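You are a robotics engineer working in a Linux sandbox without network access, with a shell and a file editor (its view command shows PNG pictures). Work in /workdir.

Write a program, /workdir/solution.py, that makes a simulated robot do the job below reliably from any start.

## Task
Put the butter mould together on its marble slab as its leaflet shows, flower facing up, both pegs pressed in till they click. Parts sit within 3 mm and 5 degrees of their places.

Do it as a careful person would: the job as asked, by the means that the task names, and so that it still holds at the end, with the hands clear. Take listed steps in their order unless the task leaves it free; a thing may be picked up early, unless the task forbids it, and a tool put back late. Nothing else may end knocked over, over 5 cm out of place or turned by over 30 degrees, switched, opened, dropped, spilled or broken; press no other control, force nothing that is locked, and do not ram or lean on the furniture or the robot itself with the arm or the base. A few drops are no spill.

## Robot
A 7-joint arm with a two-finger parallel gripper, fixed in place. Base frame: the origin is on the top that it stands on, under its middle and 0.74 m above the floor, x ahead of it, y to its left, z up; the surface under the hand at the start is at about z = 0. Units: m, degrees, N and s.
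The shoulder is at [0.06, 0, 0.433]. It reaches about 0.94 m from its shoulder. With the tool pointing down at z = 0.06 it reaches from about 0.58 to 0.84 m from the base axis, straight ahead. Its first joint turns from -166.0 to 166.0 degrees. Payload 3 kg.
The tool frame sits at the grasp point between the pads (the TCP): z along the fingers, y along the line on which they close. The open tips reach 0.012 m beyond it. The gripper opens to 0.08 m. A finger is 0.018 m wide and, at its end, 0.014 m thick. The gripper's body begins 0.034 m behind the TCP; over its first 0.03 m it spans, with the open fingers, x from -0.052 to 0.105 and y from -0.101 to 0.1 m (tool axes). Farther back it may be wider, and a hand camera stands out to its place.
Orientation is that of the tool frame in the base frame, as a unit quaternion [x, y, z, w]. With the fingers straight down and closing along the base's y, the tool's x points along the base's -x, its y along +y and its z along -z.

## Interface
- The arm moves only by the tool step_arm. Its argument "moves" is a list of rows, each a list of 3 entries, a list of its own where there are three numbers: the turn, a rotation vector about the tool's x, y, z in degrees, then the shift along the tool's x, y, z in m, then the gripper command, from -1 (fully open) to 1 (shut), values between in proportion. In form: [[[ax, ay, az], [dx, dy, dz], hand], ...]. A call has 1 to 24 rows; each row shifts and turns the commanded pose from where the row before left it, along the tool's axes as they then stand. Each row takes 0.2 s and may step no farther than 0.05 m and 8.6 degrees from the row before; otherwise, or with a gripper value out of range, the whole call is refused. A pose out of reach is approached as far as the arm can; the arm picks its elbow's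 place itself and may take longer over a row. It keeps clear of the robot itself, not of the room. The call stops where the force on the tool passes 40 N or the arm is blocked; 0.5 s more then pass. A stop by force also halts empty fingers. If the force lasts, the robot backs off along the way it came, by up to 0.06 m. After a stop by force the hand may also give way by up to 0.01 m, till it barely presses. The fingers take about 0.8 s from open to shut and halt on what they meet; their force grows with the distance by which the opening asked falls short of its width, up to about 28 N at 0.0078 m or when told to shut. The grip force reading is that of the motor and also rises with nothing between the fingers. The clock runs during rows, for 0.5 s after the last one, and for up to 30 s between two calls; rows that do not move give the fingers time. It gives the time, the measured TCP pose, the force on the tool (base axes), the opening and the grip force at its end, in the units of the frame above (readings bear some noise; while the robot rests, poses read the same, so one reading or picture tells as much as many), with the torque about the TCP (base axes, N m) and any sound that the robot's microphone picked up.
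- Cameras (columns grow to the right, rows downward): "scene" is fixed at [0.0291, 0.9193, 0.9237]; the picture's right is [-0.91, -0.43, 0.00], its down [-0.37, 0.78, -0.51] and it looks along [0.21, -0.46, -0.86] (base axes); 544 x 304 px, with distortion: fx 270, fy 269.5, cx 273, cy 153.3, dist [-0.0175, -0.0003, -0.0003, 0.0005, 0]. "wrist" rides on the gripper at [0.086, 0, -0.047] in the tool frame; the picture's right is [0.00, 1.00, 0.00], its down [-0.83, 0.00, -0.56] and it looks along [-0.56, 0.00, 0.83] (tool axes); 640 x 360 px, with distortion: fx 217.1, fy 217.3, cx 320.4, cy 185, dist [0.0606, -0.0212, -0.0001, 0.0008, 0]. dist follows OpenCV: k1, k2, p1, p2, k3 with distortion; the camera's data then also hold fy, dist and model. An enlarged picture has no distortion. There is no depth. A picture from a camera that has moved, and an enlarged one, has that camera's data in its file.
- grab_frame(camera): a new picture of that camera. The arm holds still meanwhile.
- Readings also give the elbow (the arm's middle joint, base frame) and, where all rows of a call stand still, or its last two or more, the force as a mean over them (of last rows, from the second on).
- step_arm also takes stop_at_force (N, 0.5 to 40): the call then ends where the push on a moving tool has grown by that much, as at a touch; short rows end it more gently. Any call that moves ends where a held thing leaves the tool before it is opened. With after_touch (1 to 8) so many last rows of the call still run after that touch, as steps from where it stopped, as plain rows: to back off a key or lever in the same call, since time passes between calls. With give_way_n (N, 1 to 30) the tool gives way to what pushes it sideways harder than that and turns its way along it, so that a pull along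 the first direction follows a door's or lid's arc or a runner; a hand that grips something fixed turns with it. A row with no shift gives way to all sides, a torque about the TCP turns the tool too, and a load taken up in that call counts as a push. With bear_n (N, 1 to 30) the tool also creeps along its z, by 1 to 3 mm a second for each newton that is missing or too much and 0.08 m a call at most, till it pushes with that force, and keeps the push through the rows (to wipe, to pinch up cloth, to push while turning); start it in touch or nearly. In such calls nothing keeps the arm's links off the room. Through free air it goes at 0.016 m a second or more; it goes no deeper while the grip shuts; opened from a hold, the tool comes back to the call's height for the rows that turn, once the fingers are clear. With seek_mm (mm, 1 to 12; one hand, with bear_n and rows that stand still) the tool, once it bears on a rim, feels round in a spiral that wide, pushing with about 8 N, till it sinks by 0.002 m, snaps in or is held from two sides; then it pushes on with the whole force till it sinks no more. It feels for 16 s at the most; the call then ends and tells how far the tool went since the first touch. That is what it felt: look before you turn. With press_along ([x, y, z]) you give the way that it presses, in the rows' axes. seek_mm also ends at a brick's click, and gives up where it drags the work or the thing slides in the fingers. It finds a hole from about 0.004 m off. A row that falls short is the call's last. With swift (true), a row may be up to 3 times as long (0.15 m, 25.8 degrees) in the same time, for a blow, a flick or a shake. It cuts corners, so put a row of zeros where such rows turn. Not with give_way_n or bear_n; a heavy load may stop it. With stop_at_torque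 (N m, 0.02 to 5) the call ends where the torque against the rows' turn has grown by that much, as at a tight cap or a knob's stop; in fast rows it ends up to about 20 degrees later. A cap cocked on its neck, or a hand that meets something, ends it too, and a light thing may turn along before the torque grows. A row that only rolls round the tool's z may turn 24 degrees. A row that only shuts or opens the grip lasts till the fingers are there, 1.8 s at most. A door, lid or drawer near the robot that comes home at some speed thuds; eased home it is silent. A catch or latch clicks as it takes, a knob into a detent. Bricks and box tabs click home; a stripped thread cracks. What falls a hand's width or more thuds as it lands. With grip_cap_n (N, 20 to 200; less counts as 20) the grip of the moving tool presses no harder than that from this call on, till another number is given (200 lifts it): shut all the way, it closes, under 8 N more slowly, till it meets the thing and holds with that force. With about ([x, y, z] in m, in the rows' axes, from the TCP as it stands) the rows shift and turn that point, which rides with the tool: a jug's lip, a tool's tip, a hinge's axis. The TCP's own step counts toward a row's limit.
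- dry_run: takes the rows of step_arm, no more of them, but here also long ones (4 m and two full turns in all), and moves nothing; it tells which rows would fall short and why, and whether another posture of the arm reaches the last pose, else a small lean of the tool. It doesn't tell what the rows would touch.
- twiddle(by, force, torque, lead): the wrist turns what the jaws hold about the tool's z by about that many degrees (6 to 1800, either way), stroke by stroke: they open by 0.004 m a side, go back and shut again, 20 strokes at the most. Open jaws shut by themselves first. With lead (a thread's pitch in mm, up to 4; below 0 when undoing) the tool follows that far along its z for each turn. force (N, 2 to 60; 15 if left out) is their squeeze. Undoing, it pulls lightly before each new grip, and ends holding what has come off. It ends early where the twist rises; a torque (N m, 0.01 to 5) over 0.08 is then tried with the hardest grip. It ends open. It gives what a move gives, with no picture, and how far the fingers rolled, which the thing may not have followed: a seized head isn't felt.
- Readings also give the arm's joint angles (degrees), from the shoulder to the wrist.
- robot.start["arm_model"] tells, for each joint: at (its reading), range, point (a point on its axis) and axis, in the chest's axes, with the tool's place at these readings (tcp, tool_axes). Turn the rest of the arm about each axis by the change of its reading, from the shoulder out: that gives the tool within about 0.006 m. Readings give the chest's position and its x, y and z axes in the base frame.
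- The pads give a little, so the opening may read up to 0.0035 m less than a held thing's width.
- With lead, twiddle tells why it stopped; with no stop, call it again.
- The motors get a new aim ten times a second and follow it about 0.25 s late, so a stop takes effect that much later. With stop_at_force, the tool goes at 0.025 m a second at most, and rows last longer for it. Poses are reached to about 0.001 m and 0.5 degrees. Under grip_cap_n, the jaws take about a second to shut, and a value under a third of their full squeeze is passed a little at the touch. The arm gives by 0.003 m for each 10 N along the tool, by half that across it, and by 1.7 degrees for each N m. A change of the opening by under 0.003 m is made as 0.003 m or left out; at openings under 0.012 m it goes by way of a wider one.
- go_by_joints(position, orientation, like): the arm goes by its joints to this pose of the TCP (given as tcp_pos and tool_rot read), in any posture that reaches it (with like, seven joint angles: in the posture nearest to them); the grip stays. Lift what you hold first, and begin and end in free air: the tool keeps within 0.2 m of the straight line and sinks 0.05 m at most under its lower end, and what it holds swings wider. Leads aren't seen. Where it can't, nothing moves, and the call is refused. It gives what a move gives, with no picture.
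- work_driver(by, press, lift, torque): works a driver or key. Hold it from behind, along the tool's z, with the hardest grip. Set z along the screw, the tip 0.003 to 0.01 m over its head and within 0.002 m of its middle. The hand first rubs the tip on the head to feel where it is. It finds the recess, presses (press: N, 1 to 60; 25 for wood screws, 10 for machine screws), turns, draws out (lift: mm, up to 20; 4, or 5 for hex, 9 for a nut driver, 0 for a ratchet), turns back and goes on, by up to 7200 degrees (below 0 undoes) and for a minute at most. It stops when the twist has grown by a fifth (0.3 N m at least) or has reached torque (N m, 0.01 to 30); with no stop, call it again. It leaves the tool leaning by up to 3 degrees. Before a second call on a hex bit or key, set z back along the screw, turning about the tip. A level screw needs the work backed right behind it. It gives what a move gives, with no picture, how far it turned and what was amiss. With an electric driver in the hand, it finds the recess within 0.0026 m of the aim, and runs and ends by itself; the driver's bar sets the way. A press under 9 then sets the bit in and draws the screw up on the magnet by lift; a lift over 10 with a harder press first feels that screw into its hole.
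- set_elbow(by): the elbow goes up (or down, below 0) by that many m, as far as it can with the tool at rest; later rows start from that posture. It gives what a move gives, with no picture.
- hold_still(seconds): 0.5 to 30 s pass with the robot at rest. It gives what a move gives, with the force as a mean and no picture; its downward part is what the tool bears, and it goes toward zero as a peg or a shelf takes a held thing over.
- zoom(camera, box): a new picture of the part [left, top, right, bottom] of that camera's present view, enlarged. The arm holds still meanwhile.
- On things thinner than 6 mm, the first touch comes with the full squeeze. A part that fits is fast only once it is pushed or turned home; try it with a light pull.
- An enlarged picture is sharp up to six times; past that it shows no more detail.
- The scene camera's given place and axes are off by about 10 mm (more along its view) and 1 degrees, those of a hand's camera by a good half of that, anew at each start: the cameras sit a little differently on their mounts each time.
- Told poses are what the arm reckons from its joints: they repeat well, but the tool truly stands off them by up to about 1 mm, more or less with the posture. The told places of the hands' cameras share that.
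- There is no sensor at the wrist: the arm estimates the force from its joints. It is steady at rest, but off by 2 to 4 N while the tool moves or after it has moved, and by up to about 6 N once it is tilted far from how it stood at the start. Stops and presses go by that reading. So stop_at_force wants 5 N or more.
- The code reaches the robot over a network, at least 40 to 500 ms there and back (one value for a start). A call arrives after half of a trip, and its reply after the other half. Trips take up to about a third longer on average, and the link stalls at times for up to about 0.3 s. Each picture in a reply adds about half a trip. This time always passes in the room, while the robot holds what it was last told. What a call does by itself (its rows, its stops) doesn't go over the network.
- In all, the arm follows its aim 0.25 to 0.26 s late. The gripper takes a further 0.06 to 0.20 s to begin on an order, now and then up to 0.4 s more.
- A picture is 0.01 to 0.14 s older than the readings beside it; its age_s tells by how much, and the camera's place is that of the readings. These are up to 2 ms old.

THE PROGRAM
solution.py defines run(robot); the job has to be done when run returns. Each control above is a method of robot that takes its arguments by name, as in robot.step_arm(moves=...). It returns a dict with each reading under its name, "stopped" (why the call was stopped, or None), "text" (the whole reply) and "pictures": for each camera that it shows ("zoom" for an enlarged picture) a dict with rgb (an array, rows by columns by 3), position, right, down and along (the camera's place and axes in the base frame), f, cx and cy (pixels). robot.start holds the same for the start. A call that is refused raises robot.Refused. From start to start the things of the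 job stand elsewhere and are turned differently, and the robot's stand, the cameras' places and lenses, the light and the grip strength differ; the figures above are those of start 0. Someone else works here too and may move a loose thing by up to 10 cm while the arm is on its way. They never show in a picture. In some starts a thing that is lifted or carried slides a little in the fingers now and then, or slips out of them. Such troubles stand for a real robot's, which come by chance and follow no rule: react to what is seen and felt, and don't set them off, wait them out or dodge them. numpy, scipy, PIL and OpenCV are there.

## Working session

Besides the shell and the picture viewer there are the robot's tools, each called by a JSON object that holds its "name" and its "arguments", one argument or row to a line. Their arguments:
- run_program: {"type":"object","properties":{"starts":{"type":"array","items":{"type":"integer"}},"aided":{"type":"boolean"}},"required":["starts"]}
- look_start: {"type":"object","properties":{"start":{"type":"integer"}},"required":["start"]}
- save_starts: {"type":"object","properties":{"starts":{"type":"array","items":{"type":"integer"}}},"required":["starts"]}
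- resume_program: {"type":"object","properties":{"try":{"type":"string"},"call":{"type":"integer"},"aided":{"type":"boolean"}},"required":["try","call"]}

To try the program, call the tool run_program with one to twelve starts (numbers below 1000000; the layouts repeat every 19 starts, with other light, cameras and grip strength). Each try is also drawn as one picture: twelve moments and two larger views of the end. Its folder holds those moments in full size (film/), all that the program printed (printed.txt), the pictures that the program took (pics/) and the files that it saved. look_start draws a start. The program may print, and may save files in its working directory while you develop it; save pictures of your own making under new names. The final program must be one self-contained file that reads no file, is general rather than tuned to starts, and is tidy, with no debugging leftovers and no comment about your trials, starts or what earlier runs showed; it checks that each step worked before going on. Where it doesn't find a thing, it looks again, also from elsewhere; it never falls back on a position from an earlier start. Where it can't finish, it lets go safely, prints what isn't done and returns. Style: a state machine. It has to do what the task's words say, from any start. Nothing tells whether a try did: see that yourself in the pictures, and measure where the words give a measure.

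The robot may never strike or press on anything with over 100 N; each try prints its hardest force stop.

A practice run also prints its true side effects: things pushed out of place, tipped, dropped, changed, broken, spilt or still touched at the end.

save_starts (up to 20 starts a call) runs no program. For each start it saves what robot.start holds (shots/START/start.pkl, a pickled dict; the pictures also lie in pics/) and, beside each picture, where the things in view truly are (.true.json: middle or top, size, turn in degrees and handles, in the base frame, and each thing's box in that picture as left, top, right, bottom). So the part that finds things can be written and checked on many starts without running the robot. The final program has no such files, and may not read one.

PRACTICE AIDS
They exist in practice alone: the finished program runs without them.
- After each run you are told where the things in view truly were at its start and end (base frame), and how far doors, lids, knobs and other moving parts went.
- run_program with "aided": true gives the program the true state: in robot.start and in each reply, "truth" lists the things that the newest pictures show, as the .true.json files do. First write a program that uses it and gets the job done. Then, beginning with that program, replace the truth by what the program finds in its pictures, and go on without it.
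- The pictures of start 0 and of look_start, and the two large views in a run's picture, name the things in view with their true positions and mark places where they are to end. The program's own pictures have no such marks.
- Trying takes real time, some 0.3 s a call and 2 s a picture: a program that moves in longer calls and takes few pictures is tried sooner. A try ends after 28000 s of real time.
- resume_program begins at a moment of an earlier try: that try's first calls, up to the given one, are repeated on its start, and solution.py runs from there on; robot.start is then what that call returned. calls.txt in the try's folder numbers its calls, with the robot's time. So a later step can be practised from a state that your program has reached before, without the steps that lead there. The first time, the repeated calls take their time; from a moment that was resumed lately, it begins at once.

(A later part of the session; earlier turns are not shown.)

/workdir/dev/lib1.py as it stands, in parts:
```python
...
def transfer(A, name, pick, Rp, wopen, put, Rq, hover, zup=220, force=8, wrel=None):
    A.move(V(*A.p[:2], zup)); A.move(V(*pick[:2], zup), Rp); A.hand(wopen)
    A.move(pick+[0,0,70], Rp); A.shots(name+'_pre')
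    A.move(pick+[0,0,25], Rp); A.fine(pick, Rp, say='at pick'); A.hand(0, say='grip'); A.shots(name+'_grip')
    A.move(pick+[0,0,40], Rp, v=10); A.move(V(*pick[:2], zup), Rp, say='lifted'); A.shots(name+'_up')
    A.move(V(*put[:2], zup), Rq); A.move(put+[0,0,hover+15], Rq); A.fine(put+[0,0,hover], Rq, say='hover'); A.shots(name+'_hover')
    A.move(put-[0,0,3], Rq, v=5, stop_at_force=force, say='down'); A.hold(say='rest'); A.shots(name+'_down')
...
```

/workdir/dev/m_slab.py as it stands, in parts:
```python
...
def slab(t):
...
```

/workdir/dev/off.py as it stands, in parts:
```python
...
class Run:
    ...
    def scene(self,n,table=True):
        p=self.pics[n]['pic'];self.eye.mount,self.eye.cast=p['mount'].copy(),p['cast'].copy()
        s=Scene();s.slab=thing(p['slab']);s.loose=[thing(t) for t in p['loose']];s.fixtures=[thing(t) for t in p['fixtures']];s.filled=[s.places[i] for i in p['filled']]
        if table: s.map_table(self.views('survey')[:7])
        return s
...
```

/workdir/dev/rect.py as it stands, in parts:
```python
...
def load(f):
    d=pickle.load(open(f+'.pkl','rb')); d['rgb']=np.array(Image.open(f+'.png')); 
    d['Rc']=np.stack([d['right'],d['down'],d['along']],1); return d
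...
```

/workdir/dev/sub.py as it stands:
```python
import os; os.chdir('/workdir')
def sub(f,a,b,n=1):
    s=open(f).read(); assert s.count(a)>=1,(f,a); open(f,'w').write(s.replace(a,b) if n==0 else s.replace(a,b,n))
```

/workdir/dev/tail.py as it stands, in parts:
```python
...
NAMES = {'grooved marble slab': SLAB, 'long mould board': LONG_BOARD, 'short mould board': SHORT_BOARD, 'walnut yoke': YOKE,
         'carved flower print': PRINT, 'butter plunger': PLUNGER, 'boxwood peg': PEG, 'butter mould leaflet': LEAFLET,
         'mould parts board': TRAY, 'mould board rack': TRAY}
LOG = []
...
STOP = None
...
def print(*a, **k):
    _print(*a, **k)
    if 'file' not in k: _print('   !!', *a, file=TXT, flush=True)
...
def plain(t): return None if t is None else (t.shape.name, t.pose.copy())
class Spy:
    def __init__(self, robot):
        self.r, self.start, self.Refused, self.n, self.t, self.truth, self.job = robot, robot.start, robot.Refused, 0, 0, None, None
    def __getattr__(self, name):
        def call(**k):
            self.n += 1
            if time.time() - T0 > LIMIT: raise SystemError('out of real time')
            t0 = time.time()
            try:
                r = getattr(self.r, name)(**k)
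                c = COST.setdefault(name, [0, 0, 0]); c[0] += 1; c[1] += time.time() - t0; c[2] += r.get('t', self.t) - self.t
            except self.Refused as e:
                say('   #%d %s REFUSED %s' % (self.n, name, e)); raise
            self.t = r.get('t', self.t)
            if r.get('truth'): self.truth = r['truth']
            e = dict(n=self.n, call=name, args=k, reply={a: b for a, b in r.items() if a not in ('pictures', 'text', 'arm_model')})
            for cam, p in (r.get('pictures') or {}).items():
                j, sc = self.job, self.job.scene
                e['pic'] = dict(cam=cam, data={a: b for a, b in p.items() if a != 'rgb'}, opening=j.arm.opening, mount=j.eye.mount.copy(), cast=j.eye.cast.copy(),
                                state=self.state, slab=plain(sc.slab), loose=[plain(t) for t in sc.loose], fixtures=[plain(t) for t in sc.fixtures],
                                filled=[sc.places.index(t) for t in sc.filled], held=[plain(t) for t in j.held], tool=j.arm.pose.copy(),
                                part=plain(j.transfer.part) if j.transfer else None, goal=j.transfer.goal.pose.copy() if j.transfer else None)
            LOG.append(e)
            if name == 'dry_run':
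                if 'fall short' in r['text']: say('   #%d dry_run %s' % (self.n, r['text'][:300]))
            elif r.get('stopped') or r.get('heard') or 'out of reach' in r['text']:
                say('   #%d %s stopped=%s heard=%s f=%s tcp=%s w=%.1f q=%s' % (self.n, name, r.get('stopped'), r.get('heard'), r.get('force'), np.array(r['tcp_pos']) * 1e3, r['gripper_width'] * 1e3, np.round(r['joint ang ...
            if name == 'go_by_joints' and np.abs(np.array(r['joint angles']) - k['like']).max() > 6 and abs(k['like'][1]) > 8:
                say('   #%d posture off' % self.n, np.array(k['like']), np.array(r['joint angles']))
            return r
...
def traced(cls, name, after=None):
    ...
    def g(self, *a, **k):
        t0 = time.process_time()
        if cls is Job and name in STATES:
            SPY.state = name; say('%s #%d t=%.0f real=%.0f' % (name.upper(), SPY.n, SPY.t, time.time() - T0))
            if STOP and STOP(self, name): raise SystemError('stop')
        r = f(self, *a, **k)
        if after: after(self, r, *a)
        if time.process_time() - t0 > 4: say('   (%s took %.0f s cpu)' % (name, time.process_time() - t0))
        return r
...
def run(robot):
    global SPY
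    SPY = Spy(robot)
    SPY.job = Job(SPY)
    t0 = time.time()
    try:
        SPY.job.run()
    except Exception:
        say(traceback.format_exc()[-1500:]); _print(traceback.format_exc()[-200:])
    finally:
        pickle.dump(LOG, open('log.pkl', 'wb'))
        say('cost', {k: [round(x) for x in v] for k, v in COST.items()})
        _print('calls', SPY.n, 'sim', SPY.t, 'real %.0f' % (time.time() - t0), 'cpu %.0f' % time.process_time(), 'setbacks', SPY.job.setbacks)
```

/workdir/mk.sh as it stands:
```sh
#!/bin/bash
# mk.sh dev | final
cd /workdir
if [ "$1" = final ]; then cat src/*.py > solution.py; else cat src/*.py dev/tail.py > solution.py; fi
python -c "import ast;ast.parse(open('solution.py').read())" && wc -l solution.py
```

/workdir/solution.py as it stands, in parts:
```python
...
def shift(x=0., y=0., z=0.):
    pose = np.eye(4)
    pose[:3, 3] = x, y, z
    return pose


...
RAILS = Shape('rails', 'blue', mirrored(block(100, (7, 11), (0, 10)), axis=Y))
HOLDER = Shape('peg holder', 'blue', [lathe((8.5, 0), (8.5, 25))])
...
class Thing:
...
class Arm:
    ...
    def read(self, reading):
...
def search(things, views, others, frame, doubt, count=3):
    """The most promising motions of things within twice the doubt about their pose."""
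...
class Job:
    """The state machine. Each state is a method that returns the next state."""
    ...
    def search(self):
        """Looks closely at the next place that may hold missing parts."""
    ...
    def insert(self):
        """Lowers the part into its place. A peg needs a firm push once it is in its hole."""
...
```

```bash
cd /workdir && cat > dev/lint.py <<'E'
import ast,builtins,sys,re,collections
src=open(sys.argv[1] if len(sys.argv)>1 else '/workdir/solution.py').read();tree=ast.parse(src)
defined=set(dir(builtins));attrs=set();used=collections.Counter();uattr=collections.Counter();tops=[]
for n in ast.walk(tree):
    if isinstance(n,(ast.FunctionDef,ast.ClassDef)): defined.add(n.name);attrs.add(n.name);tops.append(n.name)
    elif isinstance(n,ast.arg): defined.add(n.arg)
    elif isinstance(n,ast.Name):
        if isinstance(n.ctx,ast.Store): defined.add(n.id);attrs.add(n.id);tops.append(n.id)
        else: used[n.id]+=1
    elif isinstance(n,ast.alias): defined.add((n.asname or n.name));tops.append(n.asname or n.name)
    elif isinstance(n,ast.ExceptHandler) and n.name: defined.add(n.name)
    elif isinstance(n,ast.Attribute):
        if isinstance(n.ctx,ast.Store): attrs.add(n.attr);tops.append(n.attr)
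        else: uattr[n.attr]+=1
print('undefined',[u for u in used if u not in defined])
print('unused',sorted({t for t in tops if not used[t] and not uattr[t] and not t.startswith('_')}))
own={n.attr for n in ast.walk(tree) if isinstance(n,ast.Attribute) and re.search(r'(self|scene|arm|transfer|goal|view|eye|fit|hull|shape|part|place)$',ast.unparse(n.value))}
print('odd attrs',sorted(own-attrs))
print('long lines',[i+1 for i,l in enumerate(src.split('\n')) if len(l)>135][:30])
E
./mk.sh final; python dev/lint.py
python - <<'E'
import sys; sys.path.insert(0,'/workdir/dev')
from sub import sub
sub('dev/tail.py',"            if STOP and STOP(self, name): raise SystemError('stop')\n","            if STOP and STOP(self, name): raise SystemError('stop')\n            SAVED[SPY.n] = (name, freeze(self))\n")
sub('dev/tail.py',"class Spy:",'''import io, base64
SAVED = {}
RESUME = None
SHAPES = {s.name: s for s in (*NAMES.values(), RAILS, HOLDER)}
CLASSES = {c.__name__: c for c in (Thing, Scene, Eye, Boxes, Transfer, Goal)}
def freeze(job):
    class P(pickle.Pickler):
        def persistent_id(self, o): return o.name if isinstance(o, Shape) else o.__name__ if isinstance(o, type) and o.__name__ in CLASSES else None
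    f = io.BytesIO()
    P(f).dump(({k: v for k, v in vars(job).items() if k not in ('robot', 'arm', 'views', 'wide')}, {k: v for k, v in vars(job.arm).items() if k != 'robot'}))
    return zlib.compress(f.getvalue())
def thaw(data):
    class U(pickle.Unpickler):
        def persistent_load(self, n): return SHAPES.get(n) or CLASSES[n]
    return U(io.BytesIO(zlib.decompress(data))).load()
import zlib
class Spy:''')
sub('dev/tail.py',"        pickle.dump(LOG, open('log.pkl', 'wb'))\n","        pickle.dump(LOG, open('log.pkl', 'wb')); pickle.dump(SAVED, open('states.pkl', 'wb'))\n")
sub('dev/tail.py',"part=plain(j.transfer.part)","aim=j.arm.aim.copy(), part=plain(j.transfer.part)")
E
./mk.sh dev; cd /tmp && python - <<'E'
import sys; sys.path.insert(0,'/workdir')
import pickle, solution as S
st=pickle.load(open('/workdir/shots/6/start.pkl','rb'))
class R: start=st; Refused=KeyError
j=S.Job(R()); j.scene.slab=S.Thing(S.SLAB,S.shift(1,2,3)); d=S.freeze(j); print(len(d)); a,b=S.thaw(d); print(a['scene'].slab.shape is S.SLAB, b.keys())
E
```

```text
1769 solution.py
undefined []
unused []
odd attrs ['equations', 'neighbors', 'simplices']
long lines [901, 965, 1079, 1178, 1596, 1742]
1895 solution.py
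1172
True dict_keys(['command', 'loaded', 'offset', 'pose', 'joints', 'opening', 'force', 'heard', 'stopped', 'aim'])
```

{"name": "run_program", "arguments": {
  "starts": [6,7,10,14],
  "aided": true
}}

```text
start 6: the program ran to its end; ended at 632 s after 361 calls; force stops 0; side effects: none; picture: runs/023_start6/film.png
truly, at the start (base frame, m): grooved marble slab middle [0.31, 0.48, 0.012], turned -90.0 degrees; long mould board middle [0.31, 0.738, 0.047], turned -90.0 degrees; short mould board middle [0.25, 0.793, 0.043], turned -90.0 degrees; walnut yoke middle [0.28, 0.18, 0.022], turned -90.0 degrees; long mould board middle [0.37, 0.737, 0.047], turned 90.0 degrees; short mould board middle [0.249, 0.683, 0.043], turned -90.0 degrees; walnut yoke middle [0.28, 0.13, 0.022], turned -90.0 degrees; carved flower print middle [0.26, 0.277, 0.015], turned -90.0 degrees; butter plunger middle [0.355, 0.277, 0.054], turned -90.0 degrees; boxwood peg middle [0.37, 0.18, 0.06], turned 180.0 degrees; boxwood peg middle [0.37, 0.13, 0.06], turned 180.0 degrees; teal swim shorts middle [0.545, 0.029, 0.031], its own corners (two of the hem, then the upper outer ends) [[0.502, 0.061, 0.001], [0.532, -0.051, 0.001], [0.578, -0.013, 0.004], [0.599, 0.022, 0.001]], the middle of its top edge [0.655, 0.006, 0.02], 24% lying open; mould parts board middle [0.31, 0.225, 0.017], turned -90.0 degrees; butter mould leaflet middle [0.538, 0.496, 0.133], turned -85.0 degrees
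truly, at the end (base frame, m): grooved marble slab middle [0.309, 0.479, 0.012], turned -89.0 degrees; long mould board middle [0.276, 0.479, 0.055], turned -90.0 degrees; short mould board middle [0.31, 0.419, 0.059], turned -179.0 degrees; walnut yoke middle [0.309, 0.561, 0.086], turned -89.0 degrees; long mould board middle [0.343, 0.48, 0.055], turned 91.0 degrees; short mould board middle [0.309, 0.539, 0.059], turned -179.0 degrees; walnut yoke middle [0.31, 0.397, 0.086], turned -89.0 degrees; butter plunger middle [0.309, 0.48, 0.08], turned -90.0 degrees; boxwood peg middle [0.308, 0.561, 0.069], turned -176.0 degrees; boxwood peg middle [0.31, 0.397, 0.069], turned -171.0 degrees; butter mould leaflet middle [0.538, 0.496, 0.133], turned -85.0 degrees; mould board rack middle [0.309, 0.737, 0.009], turned -90.0 degrees; mould parts board middle [0.31, 0.225, 0.017], turned -90.0 degrees
check flower print [-0.2 -0.  -0.4] 0.7 0.85 210
check long board [-0.2 -0.2 -0.5] 0.3 0.79 103
check long board [-0.6 -0.4  0.2] 0.4 0.68 70
check short board [1.1 0.4 1.6] 2.4 0.9 80
check short board [ 1.5 -0.3  0.7] 1.0 0.92 113
check yoke [-0.1  0.3 -0.6] 0.5 0.92 73
check yoke [-0.2  0.4 -0.7] 0.2 0.92 75
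press  stopped in row 22: the force on the tool changed by as much as was asked; the commanded pose now lies on the row's line, as far along as the tool got [0.  0.6 5.4] [-1.1  0.1  0.1]
press: the peg does not click
check flower print [-0.1  0.  -1.8] 1.0 0.64 79
check long board [ 0.3  0.1 -0.3] 0.4 0.64 127
check long board [-0.3  0.5 -0.2] 0.3 0.76 233
check short board [-1.1 -1.1  0.1] 1.4 0.66 49
check short board [ 0.3  0.  -0.9] 0.3 0.65 49
check yoke [ 0.1  0.2 -0.4] 0.5 0.82 113
check yoke [ 0.5 -0.1 -0.9] 0.4 0.85 101
check peg [0.4 0.2 4.7] 0.3 0.83 39
press snap stopped in row 23: the force on the tool changed by as much as was asked; the commanded pose now lies on the row's line, as far along as the tool got [ 0.7  0.5 -0. ] [-0.3 -0.7  0.3]
press  stopped in row 23: the force on the tool changed by as much as was asked; the commanded pose now lies on the row's line, as far along as the tool got [0.1 0.7 5.4] [-0.4  0.   0.3]
press: the peg does not click
check flower print [-0.2  0.3 -2.7] 0.6 0.63 92
check long board [ 0.2 -0.  -1.2] 0.3 0.67 143
check long board [-0.3  0.1 -0.7] 0.2 0.71 182
check short board [-0.5 -0.5 -1.1] 0.6 0.65 44
check short board [ 0.9  0.5 -1. ] 0.5 0.64 48
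check yoke [ 0.1 -0.7 -1.9] 0.4 0.93 120
check yoke [-0.2  0.1 -1. ] 0.6 0.92 153
check peg [ 0.4 -0.1 -1.1] 0.4 0.67 24
check peg [-0.3  0.3  2.9] 0.5 0.75 23
press snap  [ 0.9  1.2 -0.9] [-2.7 -5.6 26.1]
check plunger [ 0.4 -0.1 -0.3] 0.1 0.74 58
check flower print [0. 0. 0.] 0.0 0.0 0
check long board [ 0.4 -0.3 -0.1] 0.3 0.74 185
check long board [-0.5  0.2 -0.1] 0.1 0.74 187
check short board [ 1.  -1.   0.1] 1.1 0.62 40
check short board [ 0.4  0.1 -0.6] 0.1 0.61 36
check yoke [-0.1 -0.3 -0.5] 0.6 0.91 129
check yoke [-0.1 -0.1 -0.5] 0.5 0.87 122
check peg [-0.5 -0.3 -0.2] 0.3 0.73 25
check peg [ 0.1  0.2 -0.1] 0.0 0.7 26
check plunger [ 0.8  0.4 -0.3] 0.2 0.75 82
calls 361 sim 632.5 real 2499 cpu 168 setbacks 8

start 7: the program ran to its end; ended at 671 s after 311 calls; force stops 0; side effects: none; picture: runs/023_start7/film.png
truly, at the start (base frame, m): grooved marble slab middle [0.329, 0.185, 0.012], turned 90.0 degrees; long mould board middle [0.3, 0.461, 0.047], turned -93.0 degrees; short mould board middle [0.243, 0.519, 0.043], turned -93.0 degrees; walnut yoke middle [0.28, -0.12, 0.022], turned -90.0 degrees; long mould board middle [0.36, 0.458, 0.047], turned 87.0 degrees; short mould board middle [0.237, 0.409, 0.043], turned -93.0 degrees; walnut yoke middle [0.28, -0.17, 0.022], turned -90.0 degrees; carved flower print middle [0.26, -0.023, 0.015], turned -90.0 degrees; butter plunger middle [0.399, -0.033, 0.054], turned 92.0 degrees; boxwood peg middle [0.37, -0.12, 0.06], turned 180.0 degrees; boxwood peg middle [0.37, -0.17, 0.06], turned 180.0 degrees; butter mould leaflet middle [0.54, 0.18, 0.133], turned -90.0 degrees; mould board rack middle [0.3, 0.461, 0.009], turned -93.0 degrees
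truly, at the end (base frame, m): grooved marble slab middle [0.329, 0.185, 0.012], turned 90.0 degrees; long mould board middle [0.295, 0.184, 0.055], turned -90.0 degrees; short mould board middle [0.33, 0.124, 0.059], turned -180.0 degrees; walnut yoke middle [0.33, 0.103, 0.086], turned -90.0 degrees; long mould board middle [0.363, 0.185, 0.055], turned 90.0 degrees; short mould board middle [0.329, 0.244, 0.059], turned -180.0 degrees; walnut yoke middle [0.329, 0.267, 0.086], turned -90.0 degrees; butter plunger middle [0.329, 0.185, 0.08], turned 90.0 degrees; boxwood peg middle [0.33, 0.103, 0.069], turned -177.0 degrees; boxwood peg middle [0.329, 0.267, 0.069], turned 179.0 degrees; butter mould leaflet middle [0.54, 0.18, 0.133], turned -90.0 degrees; mould board rack middle [0.3, 0.461, 0.009], turned -93.0 degrees; mould parts board middle [0.31, -0.075, 0.017], turned -90.0 degrees
approach: the arm was stopped on its way
check flower print [-0.   0.1  0.5] 0.3 0.9 230
check long board [2.  0.3 1.4] 1.2 0.72 86
check long board [ 0.1  0.1 -0.1] 0.3 0.76 99
check short board [-0.9  0.3  1.6] 1.7 0.95 83
check short board [-0.9  0.2  0.6] 0.6 0.97 90
check yoke [ 0.4 -0.3 -0.6] 1.1 0.93 73
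check yoke [-0.2  0.1 -0.4] 0.4 0.94 77
press snap stopped in row 23: the force on the tool changed by as much as was asked; the commanded pose now lies on the row's line, as far along as the tool got [ 0.7  0.8 -0.5] [ 0.  -0.9  4. ]
press snap stopped in row 22: the force on the tool changed by as much as was asked; the commanded pose now lies on the row's line, as far along as the tool got [ 0.4  0.5 -0.3] [-1.  -0.1  6. ]
check plunger [ 0.  -0.1 -0.4] 0.3 0.78 64
check flower print [0. 0. 0.] 0.0 0.0 0
check long board [ 0.2 -0.7 -0.1] 0.5 0.74 210
check long board [-0.3  0.5  0.1] 0.4 0.71 172
check short board [ 0.7  0.3 -0.1] 0.4 0.64 45
check short board [ 0.1 -0.5  0.2] 0.1 0.62 45
check yoke [ 0.   0.2 -0. ] 0.3 0.85 104
check yoke [ 0.7 -0.3 -0.2] 0.4 0.9 117
check peg [-0.5 -0.4  0.3] 0.2 0.74 27
check peg [ 0.2 -0.6  0.1] 0.8 0.82 41
check plunger [-0.   0.7 -0.2] 0.4 0.78 77
calls 311 sim 670.6 real 2460 cpu 140 setbacks 1

start 10: the program ran to its end; ended at 620 s after 326 calls; force stops 0; side effects: none; picture: runs/023_start10/film.png
truly, at the start (base frame, m): grooved marble slab middle [0.365, -0.05, 0.012], turned -138.0 degrees; long mould board middle [0.558, 0.15, 0.047], turned -138.0 degrees; short mould board middle [0.559, 0.231, 0.043], turned -138.0 degrees; walnut yoke middle [0.148, -0.247, 0.022], turned -135.0 degrees; long mould board middle [0.598, 0.105, 0.047], turned 42.0 degrees; short mould board middle [0.477, 0.158, 0.043], turned -138.0 degrees; walnut yoke middle [0.113, -0.283, 0.022], turned -135.0 degrees; carved flower print middle [0.203, -0.165, 0.015], turned -135.0 degrees; butter plunger middle [0.27, -0.232, 0.054], turned -135.0 degrees; boxwood peg middle [0.212, -0.311, 0.06], turned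 135.0 degrees; boxwood peg middle [0.177, -0.346, 0.06], turned 135.0 degrees; mould board rack middle [0.558, 0.15, 0.009], turned -138.0 degrees; butter mould leaflet middle [0.548, -0.214, 0.133], turned -135.0 degrees
truly, at the end (base frame, m): grooved marble slab middle [0.366, -0.05, 0.012], turned -138.0 degrees; long mould board middle [0.343, -0.025, 0.055], turned -138.0 degrees; short mould board middle [0.411, -0.01, 0.059], turned -48.0 degrees; walnut yoke middle [0.305, -0.105, 0.086], turned -138.0 degrees; long mould board middle [0.388, -0.076, 0.055], turned 42.0 degrees; short mould board middle [0.32, -0.09, 0.059], turned 132.0 degrees; walnut yoke middle [0.427, 0.005, 0.086], turned -138.0 degrees; carved flower print middle [0.366, -0.05, 0.027], turned -138.0 degrees; butter plunger middle [0.367, -0.05, 0.08], turned -138.0 degrees; boxwood peg middle [0.305, -0.105, 0.069], turned 147.0 degrees; boxwood peg middle [0.427, 0.005, 0.069], turned 61.0 degrees; butter mould leaflet middle [0.548, -0.214, 0.133], turned -135.0 degrees; mould board rack middle [0.558, 0.15, 0.009], turned -138.0 degrees; mould parts board middle [0.202, -0.237, 0.017], turned -135.0 degrees
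check flower print [ 0.  -0.1 -0.5] 0.2 0.9 219
check long board [-0.   0.3 -0.1] 0.5 0.76 104
check long board [-0.4 -0.4 -0.1] 0.2 0.76 98
check short board [-1.1 -0.3  0.9] 0.6 0.89 72
check short board [-1.1 -0.3  0.1] 0.6 0.95 98
check yoke [-0.3 -0.  -0.7] 0.3 0.93 74
check yoke [-0.  -0.  -0.1] 0.7 0.91 73
insert: the peg does not go into its place
check flower print [ 0.2 -0.2 -1. ] 0.7 0.76 68
check long board [-0.3 -0.1 -0.1] 0.4 0.7 172
check long board [ 0.1  0.3 -0.1] 0.3 0.71 161
check short board [-0.9 -0.9 -0.3] 0.5 0.83 79
check short board [ 0.1 -0.2  0.1] 0.4 0.63 41
check yoke [-0.   0.1 -0.5] 0.4 0.88 129
check yoke [-0.4  0.3 -0.1] 0.7 0.88 109
press snap stopped in row 24: the force on the tool changed by as much as was asked; the commanded pose now lies on the row's line, as far along as the tool got [0.5 0.3 0.4] [-0.9 -1.8 -0.4]
press snap stopped in row 22: the force on the tool changed by as much as was asked; the commanded pose now lies on the row's line, as far along as the tool got [ 1.9 -0.3  0.4] [-2.4  0.6 -0.6]
check plunger [ 0.7 -0.8 -0.1] 0.1 0.85 52
check flower print [0. 0. 0.] 0.0 0.0 0
check long board [ 0.1  0.1 -0.2] 0.2 0.77 236
check long board [-0.1  0.4 -0.4] 0.1 0.74 184
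check short board [-0.8 -0.6 -0.3] 0.5 0.74 68
check short board [ 0.4 -0.3 -0.1] 0.1 0.67 50
check yoke [ 0.2 -0.1 -0.5] 0.0 0.9 132
check yoke [ 0.1  0.1 -0.5] 0.4 0.91 110
check peg [-0.4  0.4 -0.1] 0.5 0.71 22
check peg [ 0.5 -0.1 -0.2] 0.5 0.81 28
check plunger [ 1.  -0.9 -0.6] 0.2 0.86 104
calls 326 sim 619.4 real 2398 cpu 164 setbacks 1

start 14: the program ran to its end; ended at 692 s after 299 calls; force stops 0; side effects: none; picture: runs/023_start14/film.png
truly, at the start (base frame, m): grooved marble slab middle [0.28, 0.303, 0.012], turned -5.0 degrees; long mould board middle [0.308, 0.536, 0.047], turned -95.0 degrees; short mould board middle [0.253, 0.596, 0.043], turned -95.0 degrees; walnut yoke middle [0.289, -0.019, 0.022], turned -83.0 degrees; long mould board middle [0.368, 0.53, 0.047], turned 85.0 degrees; short mould board middle [0.243, 0.486, 0.043], turned -95.0 degrees; walnut yoke middle [0.295, -0.068, 0.022], turned -83.0 degrees; carved flower print middle [0.257, 0.075, 0.015], turned -83.0 degrees; butter plunger middle [0.364, 0.143, 0.054], turned -81.0 degrees; boxwood peg middle [0.379, -0.008, 0.06], turned -173.0 degrees; boxwood peg middle [0.385, -0.057, 0.06], turned -173.0 degrees; mould board rack middle [0.308, 0.536, 0.009], turned -95.0 degrees; butter mould leaflet middle [0.54, 0.28, 0.133], turned -90.0 degrees
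truly, at the end (base frame, m): grooved marble slab middle [0.28, 0.303, 0.012], turned -5.0 degrees; long mould board middle [0.284, 0.337, 0.055], turned 175.0 degrees; short mould board middle [0.221, 0.308, 0.059], turned -95.0 degrees; walnut yoke middle [0.199, 0.311, 0.086], turned -5.0 degrees; long mould board middle [0.278, 0.269, 0.055], turned -5.0 degrees; short mould board middle [0.341, 0.297, 0.059], turned -95.0 degrees; walnut yoke middle [0.362, 0.296, 0.086], turned -5.0 degrees; butter plunger middle [0.281, 0.303, 0.08], turned -5.0 degrees; boxwood peg middle [0.362, 0.296, 0.069], turned -179.0 degrees; boxwood peg middle [0.198, 0.31, 0.069], turned -178.0 degrees; butter mould leaflet middle [0.54, 0.28, 0.133], turned -90.0 degrees; mould board rack middle [0.307, 0.536, 0.009], turned -95.0 degrees; mould parts board middle [0.313, 0.03, 0.017], turned -83.0 degrees
check flower print [ 0.2 -0.8  0.5] 0.6 0.89 227
check long board [ 0.7 -0.3 -0.2] 0.1 0.72 81
bring: the part slipped out of the fingers
check long board [-0.3  0.3  0.6] 0.5 0.67 67
check short board [1.  0.  0.9] 0.3 0.83 64
check short board [-1.6 -0.4  0.6] 0.7 0.79 58
bring: there is no clear way for the arm
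check yoke [-0.5 -0.4 -0.1] 0.3 0.97 82
bring: there is no clear way for the arm
check yoke [ 0.5 -0.4 -0.3] 0.5 0.94 77
press snap stopped in row 23: the force on the tool changed by as much as was asked; the commanded pose now lies on the row's line, as far along as the tool got [0.8 0.9 0.7] [-1.2  0.8 -1.4]
press snap stopped in row 23: the force on the tool changed by as much as was asked; the commanded pose now lies on the row's line, as far along as the tool got [0.8 1.1 1.2] [-1.2  0.1  2.1]
check plunger [ 0.1  0.9 -0.6] 0.3 0.77 54
check flower print [0. 0. 0.] 0.0 0.0 0
check long board [ 0.6  0.2 -0.5] 0.0 0.68 148
check long board [-0.7  0.2 -0.1] 0.1 0.72 188
check short board [ 0.5  0.2 -0.4] 0.1 0.71 62
check short board [-0.4 -0.9 -0.6] 0.3 0.69 57
check yoke [ 0.6 -0.2 -0.6] 0.3 0.87 123
check yoke [-0.5  0.  -0.5] 0.6 0.87 85
check peg [-0.1 -0.4 -0.1] 0.1 0.72 22
check peg [ 0.5  0.5 -0.2] 0.1 0.75 30
check plunger [-1.1  0.7 -0.6] 0.3 0.82 85
calls 299 sim 690.9 real 2493 cpu 155 setbacks 3
```

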